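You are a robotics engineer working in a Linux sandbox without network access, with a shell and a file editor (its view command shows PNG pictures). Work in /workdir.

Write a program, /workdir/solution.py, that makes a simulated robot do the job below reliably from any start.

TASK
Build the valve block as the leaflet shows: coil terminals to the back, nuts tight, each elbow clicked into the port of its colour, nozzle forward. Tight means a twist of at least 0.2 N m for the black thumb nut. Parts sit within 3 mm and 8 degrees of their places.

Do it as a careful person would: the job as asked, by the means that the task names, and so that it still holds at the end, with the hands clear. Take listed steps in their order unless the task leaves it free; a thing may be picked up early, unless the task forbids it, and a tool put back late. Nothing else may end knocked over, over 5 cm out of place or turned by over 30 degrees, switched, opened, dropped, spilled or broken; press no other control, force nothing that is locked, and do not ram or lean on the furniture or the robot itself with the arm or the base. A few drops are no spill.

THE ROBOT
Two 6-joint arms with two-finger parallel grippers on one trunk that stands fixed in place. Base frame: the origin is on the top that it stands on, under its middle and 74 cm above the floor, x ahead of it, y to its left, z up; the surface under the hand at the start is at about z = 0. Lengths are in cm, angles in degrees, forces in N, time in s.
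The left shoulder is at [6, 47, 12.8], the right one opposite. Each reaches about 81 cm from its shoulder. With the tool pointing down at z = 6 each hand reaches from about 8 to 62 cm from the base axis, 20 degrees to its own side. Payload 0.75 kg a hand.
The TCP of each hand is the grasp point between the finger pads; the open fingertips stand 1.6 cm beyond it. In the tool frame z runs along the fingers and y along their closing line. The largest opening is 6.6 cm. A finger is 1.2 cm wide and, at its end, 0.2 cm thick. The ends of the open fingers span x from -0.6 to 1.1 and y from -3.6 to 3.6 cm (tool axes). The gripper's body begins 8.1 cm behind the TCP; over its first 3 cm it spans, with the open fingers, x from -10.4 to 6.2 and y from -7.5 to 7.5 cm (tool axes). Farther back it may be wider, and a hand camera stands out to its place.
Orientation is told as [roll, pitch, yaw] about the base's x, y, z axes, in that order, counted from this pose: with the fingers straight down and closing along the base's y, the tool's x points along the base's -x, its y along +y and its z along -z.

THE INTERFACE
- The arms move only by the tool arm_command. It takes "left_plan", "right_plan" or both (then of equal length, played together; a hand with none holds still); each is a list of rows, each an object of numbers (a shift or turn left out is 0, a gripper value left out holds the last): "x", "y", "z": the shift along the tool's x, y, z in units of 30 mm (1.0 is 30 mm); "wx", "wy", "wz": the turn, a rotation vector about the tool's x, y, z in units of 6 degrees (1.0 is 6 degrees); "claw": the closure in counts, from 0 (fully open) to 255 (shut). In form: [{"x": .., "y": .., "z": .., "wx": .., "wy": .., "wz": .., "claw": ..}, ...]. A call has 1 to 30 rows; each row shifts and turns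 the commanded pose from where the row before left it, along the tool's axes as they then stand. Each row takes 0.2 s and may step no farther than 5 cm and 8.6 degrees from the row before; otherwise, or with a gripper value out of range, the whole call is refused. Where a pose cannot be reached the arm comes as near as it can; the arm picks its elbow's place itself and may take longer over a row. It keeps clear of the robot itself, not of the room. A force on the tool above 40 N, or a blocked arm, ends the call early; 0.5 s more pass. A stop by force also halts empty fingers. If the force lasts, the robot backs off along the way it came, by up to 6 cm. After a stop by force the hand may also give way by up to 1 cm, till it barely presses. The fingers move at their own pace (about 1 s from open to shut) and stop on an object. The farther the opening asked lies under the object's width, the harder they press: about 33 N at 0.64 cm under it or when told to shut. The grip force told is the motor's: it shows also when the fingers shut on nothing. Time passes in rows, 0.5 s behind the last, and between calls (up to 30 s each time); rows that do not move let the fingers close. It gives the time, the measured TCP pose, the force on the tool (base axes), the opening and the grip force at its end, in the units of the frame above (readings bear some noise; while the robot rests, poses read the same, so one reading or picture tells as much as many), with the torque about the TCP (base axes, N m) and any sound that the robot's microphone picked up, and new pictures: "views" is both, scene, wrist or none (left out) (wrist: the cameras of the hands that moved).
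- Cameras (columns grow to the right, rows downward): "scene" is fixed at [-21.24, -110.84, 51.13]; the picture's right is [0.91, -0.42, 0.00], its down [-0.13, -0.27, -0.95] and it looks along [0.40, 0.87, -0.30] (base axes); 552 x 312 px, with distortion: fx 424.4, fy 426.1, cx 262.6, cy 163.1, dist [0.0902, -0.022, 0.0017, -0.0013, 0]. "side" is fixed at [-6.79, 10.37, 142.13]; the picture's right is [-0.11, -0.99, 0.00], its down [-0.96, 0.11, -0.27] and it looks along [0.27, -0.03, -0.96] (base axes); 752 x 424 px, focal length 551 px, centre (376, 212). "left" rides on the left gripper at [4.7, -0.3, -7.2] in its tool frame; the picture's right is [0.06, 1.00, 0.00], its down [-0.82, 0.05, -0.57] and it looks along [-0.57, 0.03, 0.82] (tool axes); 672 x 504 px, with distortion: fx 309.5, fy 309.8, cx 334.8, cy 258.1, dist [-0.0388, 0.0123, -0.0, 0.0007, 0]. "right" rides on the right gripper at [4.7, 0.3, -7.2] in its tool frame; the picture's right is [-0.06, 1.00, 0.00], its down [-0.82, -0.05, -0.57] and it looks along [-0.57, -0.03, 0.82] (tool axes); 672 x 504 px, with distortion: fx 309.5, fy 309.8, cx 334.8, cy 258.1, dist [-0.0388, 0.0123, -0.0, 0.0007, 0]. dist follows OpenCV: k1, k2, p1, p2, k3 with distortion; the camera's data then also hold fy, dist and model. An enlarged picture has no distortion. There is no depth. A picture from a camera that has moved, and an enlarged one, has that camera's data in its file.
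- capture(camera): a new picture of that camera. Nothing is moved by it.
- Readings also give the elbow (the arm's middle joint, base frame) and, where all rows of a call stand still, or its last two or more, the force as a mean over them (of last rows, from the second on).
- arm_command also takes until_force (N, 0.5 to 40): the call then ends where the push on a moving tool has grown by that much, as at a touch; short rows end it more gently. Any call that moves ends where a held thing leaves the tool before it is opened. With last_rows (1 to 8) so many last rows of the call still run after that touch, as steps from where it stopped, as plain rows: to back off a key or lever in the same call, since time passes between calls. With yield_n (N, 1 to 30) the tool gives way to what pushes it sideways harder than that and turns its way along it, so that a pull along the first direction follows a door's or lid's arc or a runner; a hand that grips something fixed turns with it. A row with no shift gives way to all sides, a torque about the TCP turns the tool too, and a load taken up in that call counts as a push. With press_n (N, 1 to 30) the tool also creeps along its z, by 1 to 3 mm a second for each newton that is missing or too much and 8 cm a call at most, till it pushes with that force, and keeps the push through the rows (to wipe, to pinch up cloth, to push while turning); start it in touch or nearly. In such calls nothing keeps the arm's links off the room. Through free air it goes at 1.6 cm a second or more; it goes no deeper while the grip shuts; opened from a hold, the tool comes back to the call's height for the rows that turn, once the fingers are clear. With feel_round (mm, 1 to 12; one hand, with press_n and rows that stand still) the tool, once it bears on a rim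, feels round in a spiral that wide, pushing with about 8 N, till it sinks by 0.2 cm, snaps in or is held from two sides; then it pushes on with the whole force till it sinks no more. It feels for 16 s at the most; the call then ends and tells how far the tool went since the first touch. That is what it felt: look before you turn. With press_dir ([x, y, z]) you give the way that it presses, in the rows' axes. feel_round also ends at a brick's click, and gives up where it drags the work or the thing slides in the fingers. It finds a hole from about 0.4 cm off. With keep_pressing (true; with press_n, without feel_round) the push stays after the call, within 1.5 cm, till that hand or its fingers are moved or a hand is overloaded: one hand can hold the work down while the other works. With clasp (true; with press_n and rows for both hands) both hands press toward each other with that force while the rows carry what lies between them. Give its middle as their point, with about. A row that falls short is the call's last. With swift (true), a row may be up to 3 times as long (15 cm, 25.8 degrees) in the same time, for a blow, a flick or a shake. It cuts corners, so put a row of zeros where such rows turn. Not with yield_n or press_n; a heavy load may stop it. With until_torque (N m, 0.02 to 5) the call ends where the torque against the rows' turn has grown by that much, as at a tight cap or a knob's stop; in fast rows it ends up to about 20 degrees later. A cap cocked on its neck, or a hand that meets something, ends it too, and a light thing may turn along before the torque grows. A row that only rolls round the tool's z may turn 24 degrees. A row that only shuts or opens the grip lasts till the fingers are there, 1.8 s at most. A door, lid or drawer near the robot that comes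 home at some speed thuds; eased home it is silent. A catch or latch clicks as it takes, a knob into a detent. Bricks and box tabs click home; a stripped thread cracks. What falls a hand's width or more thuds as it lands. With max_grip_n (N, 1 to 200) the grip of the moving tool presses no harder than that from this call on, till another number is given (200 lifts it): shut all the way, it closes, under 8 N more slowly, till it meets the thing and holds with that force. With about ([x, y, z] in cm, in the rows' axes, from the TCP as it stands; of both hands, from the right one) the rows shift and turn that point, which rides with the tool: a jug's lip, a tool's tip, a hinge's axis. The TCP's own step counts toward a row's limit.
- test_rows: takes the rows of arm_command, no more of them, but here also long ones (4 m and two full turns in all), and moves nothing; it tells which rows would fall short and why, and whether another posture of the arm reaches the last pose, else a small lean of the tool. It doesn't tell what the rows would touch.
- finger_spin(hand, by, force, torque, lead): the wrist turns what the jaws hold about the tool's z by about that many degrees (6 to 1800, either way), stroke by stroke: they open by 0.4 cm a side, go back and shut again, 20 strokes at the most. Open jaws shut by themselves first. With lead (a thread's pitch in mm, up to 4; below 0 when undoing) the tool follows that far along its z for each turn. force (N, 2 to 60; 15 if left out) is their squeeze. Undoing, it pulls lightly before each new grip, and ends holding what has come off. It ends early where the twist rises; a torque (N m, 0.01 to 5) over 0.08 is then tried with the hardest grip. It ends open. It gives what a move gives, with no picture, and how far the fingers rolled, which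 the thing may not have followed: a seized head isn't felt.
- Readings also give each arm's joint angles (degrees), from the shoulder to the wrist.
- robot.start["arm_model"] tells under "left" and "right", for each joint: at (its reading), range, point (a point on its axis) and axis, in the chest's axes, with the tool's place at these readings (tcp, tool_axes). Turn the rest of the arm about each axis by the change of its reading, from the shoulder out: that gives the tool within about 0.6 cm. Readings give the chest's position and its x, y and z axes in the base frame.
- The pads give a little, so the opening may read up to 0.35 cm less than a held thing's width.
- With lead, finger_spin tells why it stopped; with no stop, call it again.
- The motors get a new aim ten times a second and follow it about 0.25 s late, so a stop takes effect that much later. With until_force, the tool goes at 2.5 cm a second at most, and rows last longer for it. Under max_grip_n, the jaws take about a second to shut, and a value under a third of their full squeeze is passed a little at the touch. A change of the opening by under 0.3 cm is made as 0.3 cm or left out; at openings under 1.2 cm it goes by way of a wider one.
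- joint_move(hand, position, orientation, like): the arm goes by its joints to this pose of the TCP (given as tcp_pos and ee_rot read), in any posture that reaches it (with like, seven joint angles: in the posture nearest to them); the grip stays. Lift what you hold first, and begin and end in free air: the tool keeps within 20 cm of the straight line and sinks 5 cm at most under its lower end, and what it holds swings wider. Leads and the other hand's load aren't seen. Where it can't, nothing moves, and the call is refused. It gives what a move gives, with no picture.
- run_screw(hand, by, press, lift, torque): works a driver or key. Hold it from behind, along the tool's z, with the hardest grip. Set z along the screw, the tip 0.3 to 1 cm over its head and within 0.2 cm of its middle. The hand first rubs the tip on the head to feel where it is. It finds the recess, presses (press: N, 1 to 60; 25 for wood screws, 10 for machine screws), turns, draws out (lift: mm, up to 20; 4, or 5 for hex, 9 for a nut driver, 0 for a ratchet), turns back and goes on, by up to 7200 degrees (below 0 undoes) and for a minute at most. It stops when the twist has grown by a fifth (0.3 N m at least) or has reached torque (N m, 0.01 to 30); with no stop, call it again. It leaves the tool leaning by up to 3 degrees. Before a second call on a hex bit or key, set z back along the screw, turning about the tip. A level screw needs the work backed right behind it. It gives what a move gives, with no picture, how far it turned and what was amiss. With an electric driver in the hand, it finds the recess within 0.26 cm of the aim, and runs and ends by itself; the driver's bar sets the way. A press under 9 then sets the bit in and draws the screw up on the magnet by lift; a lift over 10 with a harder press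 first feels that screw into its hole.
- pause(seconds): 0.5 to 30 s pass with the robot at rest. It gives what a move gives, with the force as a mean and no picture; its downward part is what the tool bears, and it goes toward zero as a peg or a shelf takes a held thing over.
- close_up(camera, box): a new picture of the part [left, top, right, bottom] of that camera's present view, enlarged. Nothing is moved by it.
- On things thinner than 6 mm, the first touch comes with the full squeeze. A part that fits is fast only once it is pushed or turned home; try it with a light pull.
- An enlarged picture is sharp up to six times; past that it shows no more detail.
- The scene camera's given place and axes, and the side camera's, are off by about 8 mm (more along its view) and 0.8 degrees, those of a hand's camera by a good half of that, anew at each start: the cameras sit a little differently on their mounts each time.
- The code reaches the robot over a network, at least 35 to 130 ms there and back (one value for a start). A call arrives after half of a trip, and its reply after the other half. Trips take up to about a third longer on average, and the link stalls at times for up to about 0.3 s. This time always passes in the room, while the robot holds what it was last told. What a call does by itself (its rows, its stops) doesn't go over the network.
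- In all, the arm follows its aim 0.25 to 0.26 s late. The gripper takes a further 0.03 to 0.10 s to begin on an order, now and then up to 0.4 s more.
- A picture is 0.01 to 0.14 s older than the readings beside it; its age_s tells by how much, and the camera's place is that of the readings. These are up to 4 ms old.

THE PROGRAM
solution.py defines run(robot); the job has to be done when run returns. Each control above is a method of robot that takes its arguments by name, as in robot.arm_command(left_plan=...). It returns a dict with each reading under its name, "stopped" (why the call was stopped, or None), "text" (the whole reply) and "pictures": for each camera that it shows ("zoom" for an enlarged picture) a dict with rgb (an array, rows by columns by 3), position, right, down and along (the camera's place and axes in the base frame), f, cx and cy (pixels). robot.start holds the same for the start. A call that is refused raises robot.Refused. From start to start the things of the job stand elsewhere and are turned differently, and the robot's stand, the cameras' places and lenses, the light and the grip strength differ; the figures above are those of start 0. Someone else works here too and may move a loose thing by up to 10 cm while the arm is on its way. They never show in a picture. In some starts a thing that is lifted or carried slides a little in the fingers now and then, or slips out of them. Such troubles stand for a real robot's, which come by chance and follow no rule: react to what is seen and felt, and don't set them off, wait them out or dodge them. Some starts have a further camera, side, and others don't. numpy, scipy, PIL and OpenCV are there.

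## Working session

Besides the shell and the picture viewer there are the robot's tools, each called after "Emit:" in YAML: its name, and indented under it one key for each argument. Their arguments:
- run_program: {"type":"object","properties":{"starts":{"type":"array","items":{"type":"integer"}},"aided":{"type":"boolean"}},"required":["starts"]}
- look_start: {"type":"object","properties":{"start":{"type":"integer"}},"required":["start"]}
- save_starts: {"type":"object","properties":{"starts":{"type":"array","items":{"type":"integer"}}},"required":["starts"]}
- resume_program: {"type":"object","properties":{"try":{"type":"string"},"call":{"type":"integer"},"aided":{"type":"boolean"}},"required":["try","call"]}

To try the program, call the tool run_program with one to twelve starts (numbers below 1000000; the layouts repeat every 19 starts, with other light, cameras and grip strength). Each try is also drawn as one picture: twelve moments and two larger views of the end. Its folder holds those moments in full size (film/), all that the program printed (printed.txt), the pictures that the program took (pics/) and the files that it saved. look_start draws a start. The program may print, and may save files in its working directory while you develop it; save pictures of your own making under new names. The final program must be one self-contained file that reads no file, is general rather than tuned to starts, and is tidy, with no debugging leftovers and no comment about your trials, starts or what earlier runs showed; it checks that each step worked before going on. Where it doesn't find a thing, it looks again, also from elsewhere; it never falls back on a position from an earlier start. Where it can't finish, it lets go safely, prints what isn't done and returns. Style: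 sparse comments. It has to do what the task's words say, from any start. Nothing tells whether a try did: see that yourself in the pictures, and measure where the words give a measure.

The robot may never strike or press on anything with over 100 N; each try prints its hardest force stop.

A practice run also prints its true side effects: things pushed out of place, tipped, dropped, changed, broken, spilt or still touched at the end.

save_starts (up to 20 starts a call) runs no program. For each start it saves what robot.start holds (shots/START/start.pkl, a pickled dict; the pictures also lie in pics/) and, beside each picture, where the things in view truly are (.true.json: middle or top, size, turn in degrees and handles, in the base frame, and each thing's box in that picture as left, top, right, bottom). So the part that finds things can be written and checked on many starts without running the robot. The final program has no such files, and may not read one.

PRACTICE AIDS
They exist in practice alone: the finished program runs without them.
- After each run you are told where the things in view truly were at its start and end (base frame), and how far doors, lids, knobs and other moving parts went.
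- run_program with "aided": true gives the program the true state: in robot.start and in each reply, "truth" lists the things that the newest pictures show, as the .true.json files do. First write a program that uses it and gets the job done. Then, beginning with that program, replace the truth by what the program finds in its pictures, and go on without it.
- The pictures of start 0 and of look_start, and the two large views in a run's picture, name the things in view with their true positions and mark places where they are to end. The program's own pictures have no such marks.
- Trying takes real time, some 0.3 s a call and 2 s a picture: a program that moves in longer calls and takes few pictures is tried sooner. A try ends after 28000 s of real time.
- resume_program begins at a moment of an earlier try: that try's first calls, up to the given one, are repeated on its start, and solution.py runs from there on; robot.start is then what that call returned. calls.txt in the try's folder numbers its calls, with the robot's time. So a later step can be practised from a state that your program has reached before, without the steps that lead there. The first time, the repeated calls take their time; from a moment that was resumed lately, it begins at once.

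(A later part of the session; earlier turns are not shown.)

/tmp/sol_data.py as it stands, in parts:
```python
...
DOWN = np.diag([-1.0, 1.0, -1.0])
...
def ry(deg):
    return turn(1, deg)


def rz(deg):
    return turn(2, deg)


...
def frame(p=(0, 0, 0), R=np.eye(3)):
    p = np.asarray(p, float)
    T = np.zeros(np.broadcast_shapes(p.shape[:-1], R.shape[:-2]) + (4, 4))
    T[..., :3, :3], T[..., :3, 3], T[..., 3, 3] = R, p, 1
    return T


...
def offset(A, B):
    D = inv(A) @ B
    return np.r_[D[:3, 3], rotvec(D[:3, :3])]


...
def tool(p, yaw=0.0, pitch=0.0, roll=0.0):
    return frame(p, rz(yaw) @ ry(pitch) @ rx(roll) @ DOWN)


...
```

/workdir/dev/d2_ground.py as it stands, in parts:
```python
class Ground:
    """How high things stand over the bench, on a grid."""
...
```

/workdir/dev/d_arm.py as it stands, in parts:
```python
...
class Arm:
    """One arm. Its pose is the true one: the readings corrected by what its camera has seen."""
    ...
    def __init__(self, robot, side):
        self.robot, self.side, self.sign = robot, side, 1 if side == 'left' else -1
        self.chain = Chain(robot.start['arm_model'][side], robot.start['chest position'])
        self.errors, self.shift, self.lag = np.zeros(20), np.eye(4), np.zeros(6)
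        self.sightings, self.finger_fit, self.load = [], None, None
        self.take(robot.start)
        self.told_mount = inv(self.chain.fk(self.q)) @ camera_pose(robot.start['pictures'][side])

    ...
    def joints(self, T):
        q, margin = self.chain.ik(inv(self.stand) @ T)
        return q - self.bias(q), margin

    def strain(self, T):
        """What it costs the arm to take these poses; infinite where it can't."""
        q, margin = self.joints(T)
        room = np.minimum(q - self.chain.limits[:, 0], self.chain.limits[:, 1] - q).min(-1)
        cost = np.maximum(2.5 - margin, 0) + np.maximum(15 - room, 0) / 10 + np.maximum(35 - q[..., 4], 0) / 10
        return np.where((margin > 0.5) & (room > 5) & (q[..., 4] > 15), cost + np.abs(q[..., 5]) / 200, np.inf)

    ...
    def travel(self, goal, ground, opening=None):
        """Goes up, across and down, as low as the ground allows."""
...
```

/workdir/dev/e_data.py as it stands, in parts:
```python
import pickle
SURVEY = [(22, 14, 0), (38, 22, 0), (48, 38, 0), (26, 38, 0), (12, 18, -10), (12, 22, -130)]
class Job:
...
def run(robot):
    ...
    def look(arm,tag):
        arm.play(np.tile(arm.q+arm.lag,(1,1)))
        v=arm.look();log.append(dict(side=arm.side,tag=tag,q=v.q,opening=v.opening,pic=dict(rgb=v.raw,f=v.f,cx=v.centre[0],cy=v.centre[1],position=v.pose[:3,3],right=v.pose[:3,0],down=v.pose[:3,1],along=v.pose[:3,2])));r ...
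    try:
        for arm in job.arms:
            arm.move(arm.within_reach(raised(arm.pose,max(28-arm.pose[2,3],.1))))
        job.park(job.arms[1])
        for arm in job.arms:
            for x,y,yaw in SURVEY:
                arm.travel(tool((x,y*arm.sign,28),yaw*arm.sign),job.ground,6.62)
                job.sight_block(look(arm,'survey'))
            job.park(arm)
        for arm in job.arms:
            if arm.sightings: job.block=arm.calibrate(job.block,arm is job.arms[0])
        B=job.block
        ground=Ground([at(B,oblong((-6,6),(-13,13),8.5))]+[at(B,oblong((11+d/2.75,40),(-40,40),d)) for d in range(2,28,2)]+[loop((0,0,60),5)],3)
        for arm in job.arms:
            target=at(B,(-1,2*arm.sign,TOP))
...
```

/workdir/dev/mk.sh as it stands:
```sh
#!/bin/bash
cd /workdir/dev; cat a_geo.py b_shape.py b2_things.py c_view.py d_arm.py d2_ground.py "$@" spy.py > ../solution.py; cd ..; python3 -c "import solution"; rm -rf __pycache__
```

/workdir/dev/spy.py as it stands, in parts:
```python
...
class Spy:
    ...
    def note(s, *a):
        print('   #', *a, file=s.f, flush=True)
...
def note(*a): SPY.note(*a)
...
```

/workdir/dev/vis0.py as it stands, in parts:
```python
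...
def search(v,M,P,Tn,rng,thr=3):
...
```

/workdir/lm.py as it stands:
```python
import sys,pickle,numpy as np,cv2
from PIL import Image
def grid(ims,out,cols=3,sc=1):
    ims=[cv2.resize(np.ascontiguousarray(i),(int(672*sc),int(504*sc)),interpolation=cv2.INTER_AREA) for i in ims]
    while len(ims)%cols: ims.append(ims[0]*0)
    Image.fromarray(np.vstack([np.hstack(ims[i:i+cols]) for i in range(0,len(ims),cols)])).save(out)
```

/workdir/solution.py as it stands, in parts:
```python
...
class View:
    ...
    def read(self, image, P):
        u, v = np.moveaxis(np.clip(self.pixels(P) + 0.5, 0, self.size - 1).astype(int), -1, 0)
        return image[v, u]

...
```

```bash
cd /workdir; python3 - <<'E'
import pickle,re
L=pickle.load(open('runs/012_start0/log.pkl','rb'))
cur=None
for z,yaw,az,t in L:
    if (z,yaw)!=cur: print();print(z,yaw,end=': ');cur=(z,yaw)
    m=re.search(r'row ([\d, ]+)\(row (\d+): ([^;]*); short by ([\d.]+)',t)
    if not m: print(az,'ok',end=' | ');continue
    rows=[int(x) for x in m.group(1).replace(',',' ').split()]
    print(f'az{az} row{rows[0]} r={29-int(m.group(2))+float(m.group(4)):.1f}',m.group(3)[-10:],end=' | ')
E
python3 - <<'E'
import pickle,numpy as np
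from PIL import Image
import sys;sys.path.append('/workdir')
from lm import grid
d=pickle.load(open('/workdir/shots/17/start.pkl','rb'));e=pickle.load(open('/workdir/shots/0/start.pkl','rb'))
print([k for k in d]);print(d['text'][-600:])
ims=[]
for s in (0,1,2,3,5,17):
    d=pickle.load(open(f'/workdir/shots/{s}/start.pkl','rb'));ims.append(d['pictures']['scene']['rgb'])
Image.fromarray(np.vstack([np.hstack(ims[:3]),np.hstack(ims[3:])])).save('/tmp/a.png')
E
```

```text
2.5 -170: az-10 row1 r=29.4  stretched | az15 row13 r=16.9 bot's body | az45 row10 r=19.6 bot's body | az75 row2 r=31.4 bot's body | az100 row2 r=42.4 bot's body | 
2.5 -130: az-10 row1 r=29.7  stretched | az15 row13 r=16.4 bot's body | az45 row10 r=19.4 bot's body | az75 row2 r=31.7 bot's body | az100 row2 r=42.9 bot's body | 
2.5 -85: az-10 row1 r=29.8  stretched | az15 row14 r=16.2 bot's body | az45 row11 r=19.1 bot's body | az75 row2 r=31.4 bot's body | az100 row2 r=42.6 bot's body | 
2.5 -40: az-10 row1 r=29.4  stretched | az15 row13 r=16.8 bot's body | az45 row10 r=19.8 bot's body | az75 row2 r=31.7 bot's body | az100 row2 r=42.9 bot's body | 
2.5 0: az-10 row1 r=29.9  stretched | az15 row14 r=16.3 bot's body | az45 row11 r=19.1 bot's body | az75 row2 r=31.3 bot's body | az100 row2 r=42.4 bot's body | 
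2.5 45: az-10 row1 r=29.4  stretched | az15 row13 r=16.4 bot's body | az45 row11 r=19.2 bot's body | az75 row2 r=31.7 bot's body | az100 row2 r=42.7 bot's body | 
9 -170: az-10 row1 r=29.5  stretched | az15 row13 r=16.9 bot's body | az45 row10 r=19.7 bot's body | az75 row2 r=31.6 bot's body | az100 row2 r=42.6 bot's body | 
9 -130: az-10 row1 r=29.4  stretched | az15 row13 r=16.6 bot's body | az45 row10 r=19.7 bot's body | az75 row2 r=31.6 bot's body | az100 row2 r=42.7 bot's body | 
9 -85: az-10 row1 r=29.6  stretched | az15 row13 r=16.8 bot's body | az45 row10 r=19.9 bot's body | az75 row2 r=31.7 bot's body | az100 row2 r=42.9 bot's body | 
9 -40: az-10 row1 r=29.5  stretched | az15 row13 r=16.4 bot's body | az45 row10 r=19.5 bot's body | az75 row2 r=31.4 bot's body | az100 row2 r=42.6 bot's body | 
9 0: az-10 row1 r=29.8  stretched | az15 row13 r=16.9 bot's body | az45 row10 r=19.9 bot's body | az75 row2 r=32.0 bot's body | az100 row2 r=42.9 bot's body | 
9 45: az-10 row1 r=29.4  stretched | az15 row13 r=16.9 bot's body | az45 row10 r=20.0 bot's body | az75 row2 r=32.0 bot's body | az100 row2 r=43.0 bot's body | 
17 -170: az-10 row1 r=29.4  stretched | az15 row13 r=17.0 bot's body | az45 row10 r=19.9 bot's body | az75 row2 r=31.7 bot's body | az100 row2 r=42.7 bot's body | 
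17 -130: az-10 row1 r=29.8  stretched | az15 row13 r=16.4 bot's body | az45 row10 r=19.5 bot's body | az75 row2 r=31.3 bot's body | az100 row2 r=42.4 bot's body | 
17 -85: az-10 row1 r=29.7  stretched | az15 row13 r=16.5 bot's body | az45 row10 r=19.8 bot's body | az75 row2 r=31.7 bot's body | az100 row2 r=42.7 bot's body | 
17 -40: az-10 row1 r=29.8  stretched | az15 row13 r=16.7 bot's body | az45 row10 r=19.9 bot's body | az75 row2 r=31.6 bot's body | az100 row2 r=42.6 bot's body | 
17 0: az-10 row1 r=29.5  stretched | az15 row13 r=16.6 bot's body | az45 row10 r=19.7 bot's body | az75 row2 r=31.6 bot's body | az100 row2 r=42.7 bot's body | 
17 45: az-10 row1 r=29.7  stretched | az15 row13 r=16.7 bot's body | az45 row10 r=19.9 bot's body | az75 row2 r=31.6 bot's body | az100 row2 r=42.7 bot's body | 
28 -170: az-10 row1 r=29.2  stretched | az15 row13 r=17.0 bot's body | az45 row10 r=19.9 bot's body | az75 row2 r=31.4 bot's body | az100 row2 r=42.6 bot's body | 
28 -130: az-10 row1 r=29.8  stretched | az15 row13 r=16.8 bot's body | az45 row10 r=20.0 bot's body | az75 row2 r=31.6 bot's body | az100 row2 r=42.7 bot's body | 
28 -85: az-10 row1 r=29.8  stretched | az15 row13 r=16.6 bot's body | az45 row10 r=19.8 bot's body | az75 row2 r=31.6 bot's body | az100 row2 r=42.7 bot's body | 
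28 -40: az-10 row1 r=29.6  stretched | az15 row13 r=16.8 bot's body | az45 row10 r=19.9 bot's body | az75 row2 r=31.6 bot's body | az100 row2 r=42.6 bot's body | 
28 0: az-10 row1 r=29.8  stretched | az15 row13 r=16.5 bot's body | az45 row10 r=19.5 bot's body | az75 row2 r=31.3 bot's body | az100 row2 r=42.4 bot's body | 
28 45: az-10 row1 r=29.2  stretched | az15 row13 r=16.9 bot's body | az45 row10 r=19.9 bot's body | az75 row2 r=31.7 bot's body | az100 row2 r=42.9 bot's body | ['stopped', 'text', 't', 'left_tcp_pos', 'left_ee_rot', 'left_force', 'left_moment', 'left_opening', 'left_grip_force', 'left_joint angles', 'left_elbow', 'right_tcp_pos', 'right_ee_rot', 'right_force', 'right_moment', 'right_opening', 'right_grip_force', 'right_joint angles', 'right_elbow', 'chest position', 'chest axes', 'pictures', 'arm_model']
 30.12]
left_ee_rot: [0.7, 0.8, -0.1]
left_force: [0.1, 0.5, 0.1]
left_moment: [-0.05, 0.01, -0.01]
left_opening: 6.59
left_grip_force: 0.1
left_joint angles: [36.4, -9.7, 0.0, 86.8, 0.0, 104.0, 36.3]
left_elbow: [6.71, 46.5, 43.41]
right_tcp_pos: [28.67, -2.25, 22.1]
right_ee_rot: [-1.1, 0.7, 0.4]
right_force: [0.7, 0.6, 0.1]
right_moment: [0.0, 0.02, -0.02]
right_opening: 6.59
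right_grip_force: 0.1
right_joint angles: [63.1, 33.8, 0.0, 41.4, 0.1, 106.2, 62.7]
right_elbow: [15.81, -27.7, 34.42]
chest position: [-0.01, -0.0, 12.8]
chest axes: [[1.0, 0.0, 0.0], [0.0, 1.0, 0.0], [0.0, 0.0, 1.0]]
```

View /tmp/a.png

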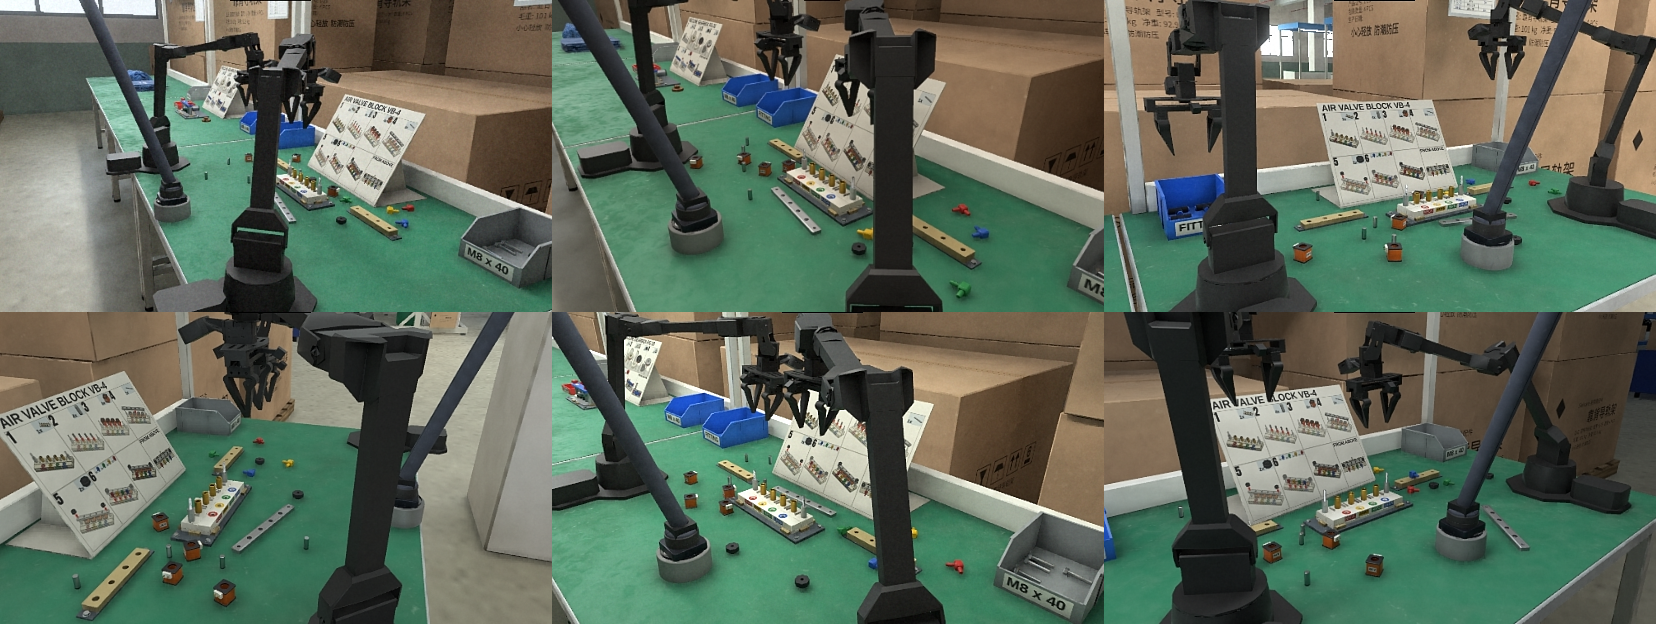

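```bash
cd /workdir/dev; cat > e_probe.py <<'E'

import pickle,re
def run(robot):
    L,R=Arm(robot,'left'),Arm(robot,'right');g=Ground([],24)
    R.travel(tool((30,-34,28)),g);L.travel(tool((30,34,28)),g)
    def test(a,path):
        path=[a.pose]+path
        rows=[dict(zip(('x','y','z','wx','wy','wz'),(offset(A,B)/[3,3,3,6,6,6]).tolist())) for A,B in zip(path,path[1:])]
        return re.sub(r'row (\d+), [\d, ]+',r'row \1..',robot.test_rows(**{a.side+'_plan':rows})['text'])
    for a in (L,R):
        s=a.sign
        for p in((7.5,2.7,6),(5,20,3),(-2,28,3)):
            note(a.side,p,test(a,[tool((p[0],p[1]*s,p[2]),-60*s)]))
        for r,z in((16,3),(20,3),(28,3),(40,3),(55,3),(30,28)):
            for sg in(-1,1):
                azs=np.r_[np.arange(0,60,20),np.arange(60,130,3)]*s*sg
                note(a.side,r,z,sg,test(a,[tool(a.chain.shoulder*(1,1,0)+rz(az)[:,0]*r+(0,0,z),az) for az in azs]))
        for yaw in(0,90,180):
            note(a.side,'in',yaw,test(a,[tool(a.chain.shoulder*(1,1,0)+rz(-30*s)[:,0]*r+(0,0,2.5),(yaw*.85-30)*s) for r in range(30,4,-1)]))
        for r in(20,30,45):
          for yaw in (0,150):
            note(a.side,'pitch',r,yaw,test(a,[frame(a.chain.shoulder*(1,1,0)+(r,0,3),ry(p)@rz(yaw*s)@DOWN) for p in range(0,60,3)]))
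E
./mk.sh e_probe.py
```

```text
(no output)
```

Emit:
run_program:
  starts: [17]

```text
start 17: the program ran to its end; ended at 12 s after 50 calls; force stops 0; side effects: none; picture: runs/013_start17/film.png
truly, at the start (base frame, cm): valve plunger middle [22.1, 24.0, 1.4], turned -155.0 degrees; valve coil middle [17.7, 19.5, 1.4], turned 103.0 degrees; valve plunger middle [25.3, 21.7, 1.4], turned -151.0 degrees; valve coil middle [21.1, 31.4, 1.4], turned -85.0 degrees; valve plunger middle [9.1, 31.1, 1.4], turned 173.0 degrees; valve coil middle [4.7, 19.2, 1.4], turned -149.0 degrees; valve plunger middle [51.3, 38.0, 1.4], turned -59.0 degrees; valve coil middle [20.3, 37.2, 1.4], turned -28.0 degrees; clamp bar middle [0.0, -15.6, 0.5], turned -34.0 degrees; red hose elbow middle [27.0, -14.8, 0.8], turned 168.0 degrees; yellow hose elbow middle [46.7, -19.9, 0.8], turned -81.0 degrees; green hose elbow middle [25.2, -28.5, 0.8], turned -123.0 degrees; blue hose elbow middle [31.7, -20.3, 2.2], turned -90.0 degrees; black thumb nut middle [26.1, -22.3, 0.8], turned -52.0 degrees; black thumb nut middle [21.1, -41.5, 0.8], turned -174.0 degrees; air manifold middle [26.4, 5.0, 4.6], turned -90.0 degrees
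truly, at the end (base frame, cm): valve plunger middle [22.1, 24.0, 1.4], turned -155.0 degrees; valve coil middle [17.7, 19.5, 1.4], turned 103.0 degrees; valve plunger middle [25.3, 21.7, 1.4], turned -151.0 degrees; valve coil middle [21.1, 31.4, 1.4], turned -85.0 degrees; valve plunger middle [9.1, 31.1, 1.4], turned 173.0 degrees; valve coil middle [4.7, 19.2, 1.4], turned -149.0 degrees; valve plunger middle [51.3, 38.0, 1.4], turned -59.0 degrees; valve coil middle [20.3, 37.2, 1.4], turned -28.0 degrees; clamp bar middle [0.0, -15.6, 0.5], turned -34.0 degrees; red hose elbow middle [27.0, -14.8, 0.8], turned 168.0 degrees; yellow hose elbow middle [46.7, -19.9, 0.8], turned -81.0 degrees; green hose elbow middle [25.2, -28.5, 0.8], turned -123.0 degrees; blue hose elbow middle [31.7, -20.3, 2.2], turned -90.0 degrees; black thumb nut middle [26.1, -22.3, 0.8], turned -52.0 degrees; black thumb nut middle [21.1, -41.5, 0.8], turned -174.0 degrees; hex bolt middle [46.5, -46.7, 0.9], turned -89.0 degrees
```

```bash
cd /workdir; grep '#' runs/013_start17/spy.txt | cut -c1-300
```

```text
   # left (7.5, 2.7, 6) left hand would fall short: row 1 (row 1: the arm would meet the robot's body; short by 13.3 cm and 18.0 degrees; no clear posture reaches the last pose from here; it does with the tool turned by [-15.0, 26.0, -1.0] degrees about the base axes)
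   # left (5, 20, 3) left hand would fall short: row 1 (row 1: the arm would meet the robot's body; short by 10.0 cm and 16.0 degrees; no clear posture reaches the last pose from here; it does with the tool turned by [-15.0, 26.0, -1.0] degrees about the base axes)
   # left (-2, 28, 3) left hand would fall short: row 1 (row 1: the arm would meet the robot's body; short by 15.4 cm and 22.0 degrees; no clear posture reaches the last pose from here)
   # left 16 3 -1 left hand would fall short: row 10..(row 10: the arm would meet the robot's body; short by 0.3 cm and 1.0 degrees; no clear posture reaches the last pose from here)
   # left 16 3 1 left hand would fall short: row 7..(row 7: the arm would meet the robot's body; short by 0.9 cm and 3.0 degrees; no clear posture reaches the last pose from here)
   # left 20 3 -1 left hand would fall short: row 10..(row 10: the arm would meet the robot's body; short by 0.4 cm and 1.0 degrees; no clear posture reaches the last pose from here)
   # left 20 3 1 left hand would fall short: row 7..(row 7: the arm would meet the robot's body; short by 1.2 cm and 3.0 degrees; no clear posture reaches the last pose from here)
   # left 28 3 -1 left hand would fall short: row 10..(row 10: the arm would meet the robot's body; short by 0.6 cm and 1.0 degrees; no clear posture reaches the last pose from here)
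   # left 28 3 1 left hand would fall short: row 7..(row 7: the arm would meet the robot's body; short by 1.6 cm and 3.0 degrees; no clear posture reaches the last pose from here)
   # left 40 3 -1 left hand would fall short: row 10..(row 10: the arm would meet the robot's body; short by 0.8 cm and 1.0 degrees; no clear posture reaches the last pose from here)
   # left 40 3 1 left hand would fall short: row 7..(row 7: the arm would meet the robot's body; short by 2.4 cm and 3.0 degrees; no clear posture reaches the last pose from here)
   # left 55 3 -1 left hand would fall short: row 10..(row 10: the arm would meet the robot's body; short by 0.9 cm and 1.0 degrees; no clear posture reaches the last pose from here)
   # left 55 3 1 left hand would fall short: row 6..(row 6: the arm would meet the robot's body; short by 0.5 cm and 1.0 degrees; no clear posture reaches the last pose from here)
   # left 30 28 -1 left hand would fall short: row 10..(row 10: the arm would meet the robot's body; short by 0.9 cm and 2.0 degrees; no clear posture reaches the last pose from here)
   # left 30 28 1 left hand would fall short: row 6..(row 6: the arm would meet the robot's body; short by 0.8 cm and 1.0 degrees; no clear posture reaches the last pose from here)
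   # left in 0 left hand would fall short: row 19..(row 19: the arm would meet the robot's body; short by 1.2 cm and 0.0 degrees; no clear posture reaches the last pose from here)
   # left in 90 left hand would fall short: row 14..(row 14: the arm would meet the robot's body; short by 0.8 cm and 0.0 degrees; no clear posture reaches the last pose from here)
   # left in 180 left hand would fall short: row 16..(row 16: the arm would meet the robot's body; short by 0.5 cm and 0.0 degrees; no clear posture reaches the last pose from here)
   # left pitch 20 0 every row is in reach
   # left pitch 20 150 every row is in reach
   # left pitch 30 0 every row is in reach
   # left pitch 30 150 every row is in reach
   # left pitch 45 0 left hand would fall short: row 17..(row 17: joint 5 at its end (1 is at the shoulder); short by 0.2 cm and 4.0 degrees; no clear posture reaches the last pose from here; it does with the tool turned by [0.0, -30.0, 0.0] degrees about the base axes)
   # left pitch 45 150 left hand would fall short: row 17..(row 17: joint 5 at its end (1 is at the shoulder); short by 0.3 cm and 4.0 degrees; no clear posture reaches the last pose from here; it does with the tool turned by [4.0, -29.0, -6.0] degrees about the base axes)
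   # right (7.5, 2.7, 6) right hand would fall short: row 1 (row 1: the arm would meet the robot's body; short by 13.5 cm and 18.0 degrees; no clear posture reaches the last pose from here; it does with the tool turned by [-8.0, 29.0, 0.0] degrees about the base axes)
   # right (5, 20, 3) right hand would fall short: row 1 (row 1: the arm would meet the robot's body; short by 10.2 cm and 16.0 degrees; no clear posture reaches the last pose from here; it does with the tool turned by [-8.0, 29.0, 0.0] degrees about the base axes)
   # right (-2, 28, 3) right hand would fall short: row 1 (row 1: the arm would meet the robot's body; short by 15.6 cm and 23.0 degrees; no clear posture reaches the last pose from here)
   # right 16 3 -1 right hand would fall short: row 10..(row 10: the arm would meet the robot's body; short by 0.3 cm and 1.0 degrees; no clear posture reaches the last pose from here)
   # right 16 3 1 right hand would fall short: row 7..(row 7: the arm would meet the robot's body; short by 1.0 cm and 4.0 degrees; no clear posture reaches the last pose from here)
   # right 20 3 -1 right hand would fall short: row 10..(row 10: the arm would meet the robot's body; short by 0.5 cm and 2.0 degrees; no clear posture reaches the last pose from here)
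   # right 20 3 1 right hand would fall short: row 7..(row 7: the arm would meet the robot's body; short by 1.2 cm and 4.0 degrees; no clear posture reaches the last pose from here)
   # right 28 3 -1 right hand would fall short: row 10..(row 10: the arm would meet the robot's body; short by 0.7 cm and 1.0 degrees; no clear posture reaches the last pose from here)
   # right 28 3 1 right hand would fall short: row 7..(row 7: the arm would meet the robot's body; short by 1.6 cm and 3.0 degrees; no clear posture reaches the last pose from here)
   # right 40 3 -1 right hand would fall short: row 10..(row 10: the arm would meet the robot's body; short by 0.9 cm and 1.0 degrees; no clear posture reaches the last pose from here)
   # right 40 3 1 right hand would fall short: row 7..(row 7: the arm would meet the robot's body; short by 2.3 cm and 3.0 degrees; no clear posture reaches the last pose from here)
   # right 55 3 -1 right hand would fall short: row 10..(row 10: the arm would meet the robot's body; short by 1.1 cm and 1.0 degrees; no clear posture reaches the last pose from here)
   # right 55 3 1 right hand would fall short: row 6..(row 6: the arm would meet the robot's body; short by 0.4 cm and 0.0 degrees; no clear posture reaches the last pose from here)
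   # right 30 28 -1 right hand would fall short: row 10..(row 10: the arm would meet the robot's body; short by 0.9 cm and 2.0 degrees; no clear posture reaches the last pose from here)
   # right 30 28 1 right hand would fall short: row 6..(row 6: the arm would meet the robot's body; short by 0.8 cm and 1.0 degrees; no clear posture reaches the last pose from here)
   # right in 0 right hand would fall short: row 18..(row 18: the arm would meet the robot's body; short by 0.5 cm and 0.0 degrees; no clear posture reaches the last pose from here)
   # right in 90 right hand would fall short: row 14..(row 14: the arm would meet the robot's body; short by 0.9 cm and 0.0 degrees; no clear posture reaches the last pose from here)
   # right in 180 right hand would fall short: row 16..(row 16: the arm would meet the robot's body; short by 0.7 cm and 0.0 degrees; no clear posture reaches the last pose from here)
   # right pitch 20 0 every row is in reach
   # right pitch 20 150 every row is in reach
   # right pitch 30 0 every row is in reach
   # right pitch 30 150 every row is in reach
   # right pitch 45 0 right hand would fall short: row 17..(row 17: joint 5 at its end (1 is at the shoulder); short by 0.2 cm and 4.0 degrees; no clear posture reaches the last pose from here; it does with the tool turned by [0.0, -30.0, 0.0] degrees about the base axes)
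   # right pitch 45 150 right hand would fall short: row 17..(row 17: joint 5 at its end (1 is at the shoulder); short by 0.2 cm and 4.0 degrees; no clear posture reaches the last pose from here; it does with the tool turned by [8.0, -26.0, -13.0] degrees about the base axes)
```

```bash
cd /workdir/dev; python3 - <<'E'
s=open('d_arm.py').read()
s=s.replace("""        self.errors, self.shift""","""        self.limits = self.chain.limits + (5.0, -5.0)
        self.limits[0] = sorted(np.multiply(self.WAIST, self.sign))
        self.errors, self.shift""")
s=s.replace("""    SLACK =""","""    WAIST = -75.5, 63  # farther round, the arm would meet its own foot
    SLACK =""")
s=s.replace("q - self.chain.limits[:, 0], self.chain.limits[:, 1] - q","q - self.limits[:, 0], self.limits[:, 1] - q").replace("np.maximum(15 - room, 0) / 10","np.maximum(5 - room, 0) / 8").replace("(room > 5)","(room > 0)")
open('d_arm.py','w').write(s)
s=open('e_data.py').read()
s=s.replace("SURVEY = [(22, 14, 0), (38, 22, 0), (48, 38, 0), (26, 38, 0), (12, 18, -10), (12, 22, -130)]","SURVEY = [(22, 14, 0, 0), (38, 22, 0, 0), (48, 38, 0, 0), (27, 40, 0, 0), (14, 30, 0, 15), (9, 16, -5, 25)]")
s=s.replace("for x,y,yaw in SURVEY","for x,y,yaw,pitch in SURVEY").replace("tool((x,y*arm.sign,28),yaw*arm.sign)","tool((x,y*arm.sign,28),yaw*arm.sign,pitch)")
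open('e_data.py','w').write(s)
E
./mk.sh e_data.py; cd ..; python3 - <<'E'
from solution import *
import pickle
class R: start=pickle.load(open('shots/0/start.pkl','rb'))
a=Arm(R,'left')
for x,y,yaw,p in SURVEY: T=tool((x,y,28),yaw,p);print(a.joints(T),a.strain(T))
E
```

```text
(array([-64.12,   2.34,  77.21,   0.  , 100.44, -64.12]), np.float64(9.772363966937206)) 0.320597935888652
(array([-37.99,  10.65,  66.28,   0.  , 103.07, -37.99]), np.float64(6.861541632390292)) 0.1899502384234206
(array([-12.09,  16.12,  58.41,   0.  , 105.47, -12.09]), np.float64(5.065733056634279)) 0.060459813985183825
(array([-18.43, -25.13, 104.6 ,   0.  , 100.53, -18.43]), np.float64(19.026221432681268)) 0.09213383609010367
(array([-52.21, -26.52, 106.95, -12.46, 108.48, -55.25]), np.float64(19.94007611426904)) 0.27627111720251313
(array([-70.21,  -3.95,  88.28, -23.45, 105.41, -69.57]), np.float64(13.192481852475566)) 0.3478683542615386
```

Emit:
run_program:
  starts: [0]

```text
start 0: the program ran to its end; ended at 127 s after 91 calls; force stops 0; side effects: none; picture: runs/014_start0/film.png
truly, at the start (base frame, cm): valve plunger middle [29.2, 14.9, 1.4], turned 38.0 degrees; valve coil middle [49.2, -6.2, 1.4], turned -152.0 degrees; valve plunger middle [48.5, 14.1, 1.4], turned -91.0 degrees; valve coil middle [55.4, 30.0, 1.4], turned 125.0 degrees; valve plunger middle [29.8, 37.2, 1.4], turned -23.0 degrees; valve coil middle [35.8, 22.6, 1.4], turned -157.0 degrees; valve plunger middle [17.1, 24.6, 1.4], turned 27.0 degrees; valve coil middle [38.7, 38.6, 1.4], turned -12.0 degrees; clamp bar middle [30.1, -8.4, 0.5], turned -101.0 degrees; red hose elbow middle [62.5, -23.8, 0.8], turned 105.0 degrees; yellow hose elbow middle [57.6, -23.6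, 0.8], turned 4.0 degrees; green hose elbow middle [49.3, -12.8, 0.8], turned -136.0 degrees; blue hose elbow middle [53.6, -31.9, 0.8], turned -179.0 degrees; black thumb nut middle [49.4, 7.1, 0.8], turned -166.0 degrees; black thumb nut middle [40.1, -23.9, 0.8], turned -166.0 degrees; air manifold middle [41.4, 0.0, 4.6], turned -90.0 degrees
truly, at the end (base frame, cm): valve plunger middle [29.2, 14.9, 1.4], turned 38.0 degrees; valve coil middle [49.2, -6.2, 1.4], turned -152.0 degrees; valve plunger middle [48.5, 14.1, 1.4], turned -91.0 degrees; valve coil middle [55.4, 30.0, 1.4], turned 125.0 degrees; valve coil middle [35.8, 22.6, 1.4], turned -157.0 degrees; valve plunger middle [17.1, 24.6, 1.4], turned 27.0 degrees; valve coil middle [38.7, 38.6, 1.4], turned -12.0 degrees; clamp bar middle [30.1, -8.4, 0.5], turned -101.0 degrees; red hose elbow middle [62.5, -23.8, 0.8], turned 105.0 degrees; yellow hose elbow middle [57.6, -23.6, 0.8], turned 4.0 degrees; green hose elbow middle [49.3, -12.8, 0.8], turned -136.0 degrees; blue hose elbow middle [53.6, -31.9, 0.8], turned -179.0 degrees; black thumb nut middle [49.4, 7.1, 0.8], turned -166.0 degrees; black thumb nut middle [40.1, -23.9, 0.8], turned -166.0 degrees
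right 3 522 0.83
right 3 259 0.9
left 3 521 0.87
left 2 493 0.87
left 2 493 0.89
left 3 470 0.88
left 3 541 0.88
left 3 477 0.9
[-0.05  0.32 -0.34  1.39  0.23 -4.34 -0.1  -0.03  0.41  0.23  0.04  0.27  0.12 -0.31 -0.   -0.   -0.01 -0.04  0.1  -0.  ] [41.36  0.17  0.  ] 0.06
right 3 485 0.81
right 2 427 0.89
right 2 441 0.88
right 3 520 0.82
right 3 496 0.88
right 3 447 0.89
[-0.62  0.11 -0.11  2.18  0.04 -2.85  0.01  0.08 -0.25  0.32 -0.01  0.13  0.07 -0.09  0.35 -0.05  0.14 -0.03 -0.04 -0.01] [41.36  0.17  0.  ] 0.06
```

```bash
cd /workdir; ls; ls dev runs; wc -l dev/*.py; cat dev/mk.sh; nproc; free -g
```

```text
dev
lm.py
mont.py
pics
runs
shots
solution.py
start0
summ.py
dev:
a_geo.py
b2_things.py
b_shape.py
ba1.pkl
ba1.py
ba2.pkl
ba2.py
ba3.py
c_view.py
cal1.py
d2_ground.py
d_arm.py
dbg.py
dims.py
dims2.py
e1.py
e2.py
e3.py
e4.py
e_data.py
e_probe.py
kin.py
mk.sh
spy.py
vis0.py

runs:
002_start0
003_start0
004_start0
005_start0
006_start1
007_start1
008_start0
009_start0
010_start0
011_start0
012_start0
013_start17
014_start0
  130 dev/a_geo.py
   39 dev/b2_things.py
   82 dev/b_shape.py
   50 dev/ba1.py
   57 dev/ba2.py
   32 dev/ba3.py
  121 dev/c_view.py
   20 dev/cal1.py
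   32 dev/d2_ground.py
  179 dev/d_arm.py
   16 dev/dbg.py
   42 dev/dims.py
   30 dev/dims2.py
   15 dev/e1.py
   19 dev/e2.py
   41 dev/e3.py
   51 dev/e4.py
   79 dev/e_data.py
   22 dev/e_probe.py
   64 dev/kin.py
   25 dev/spy.py
   43 dev/vis0.py
 1189 total
#!/bin/bash
cd /workdir/dev; cat a_geo.py b_shape.py b2_things.py c_view.py d_arm.py d2_ground.py "$@" spy.py > ../solution.py; cd ..; python3 -c "import solution"; rm -rf __pycache__
2
               total        used        free      shared  buff/cache   available
Mem:               3           0           3           0           0           3
Swap:              0           0           0
```

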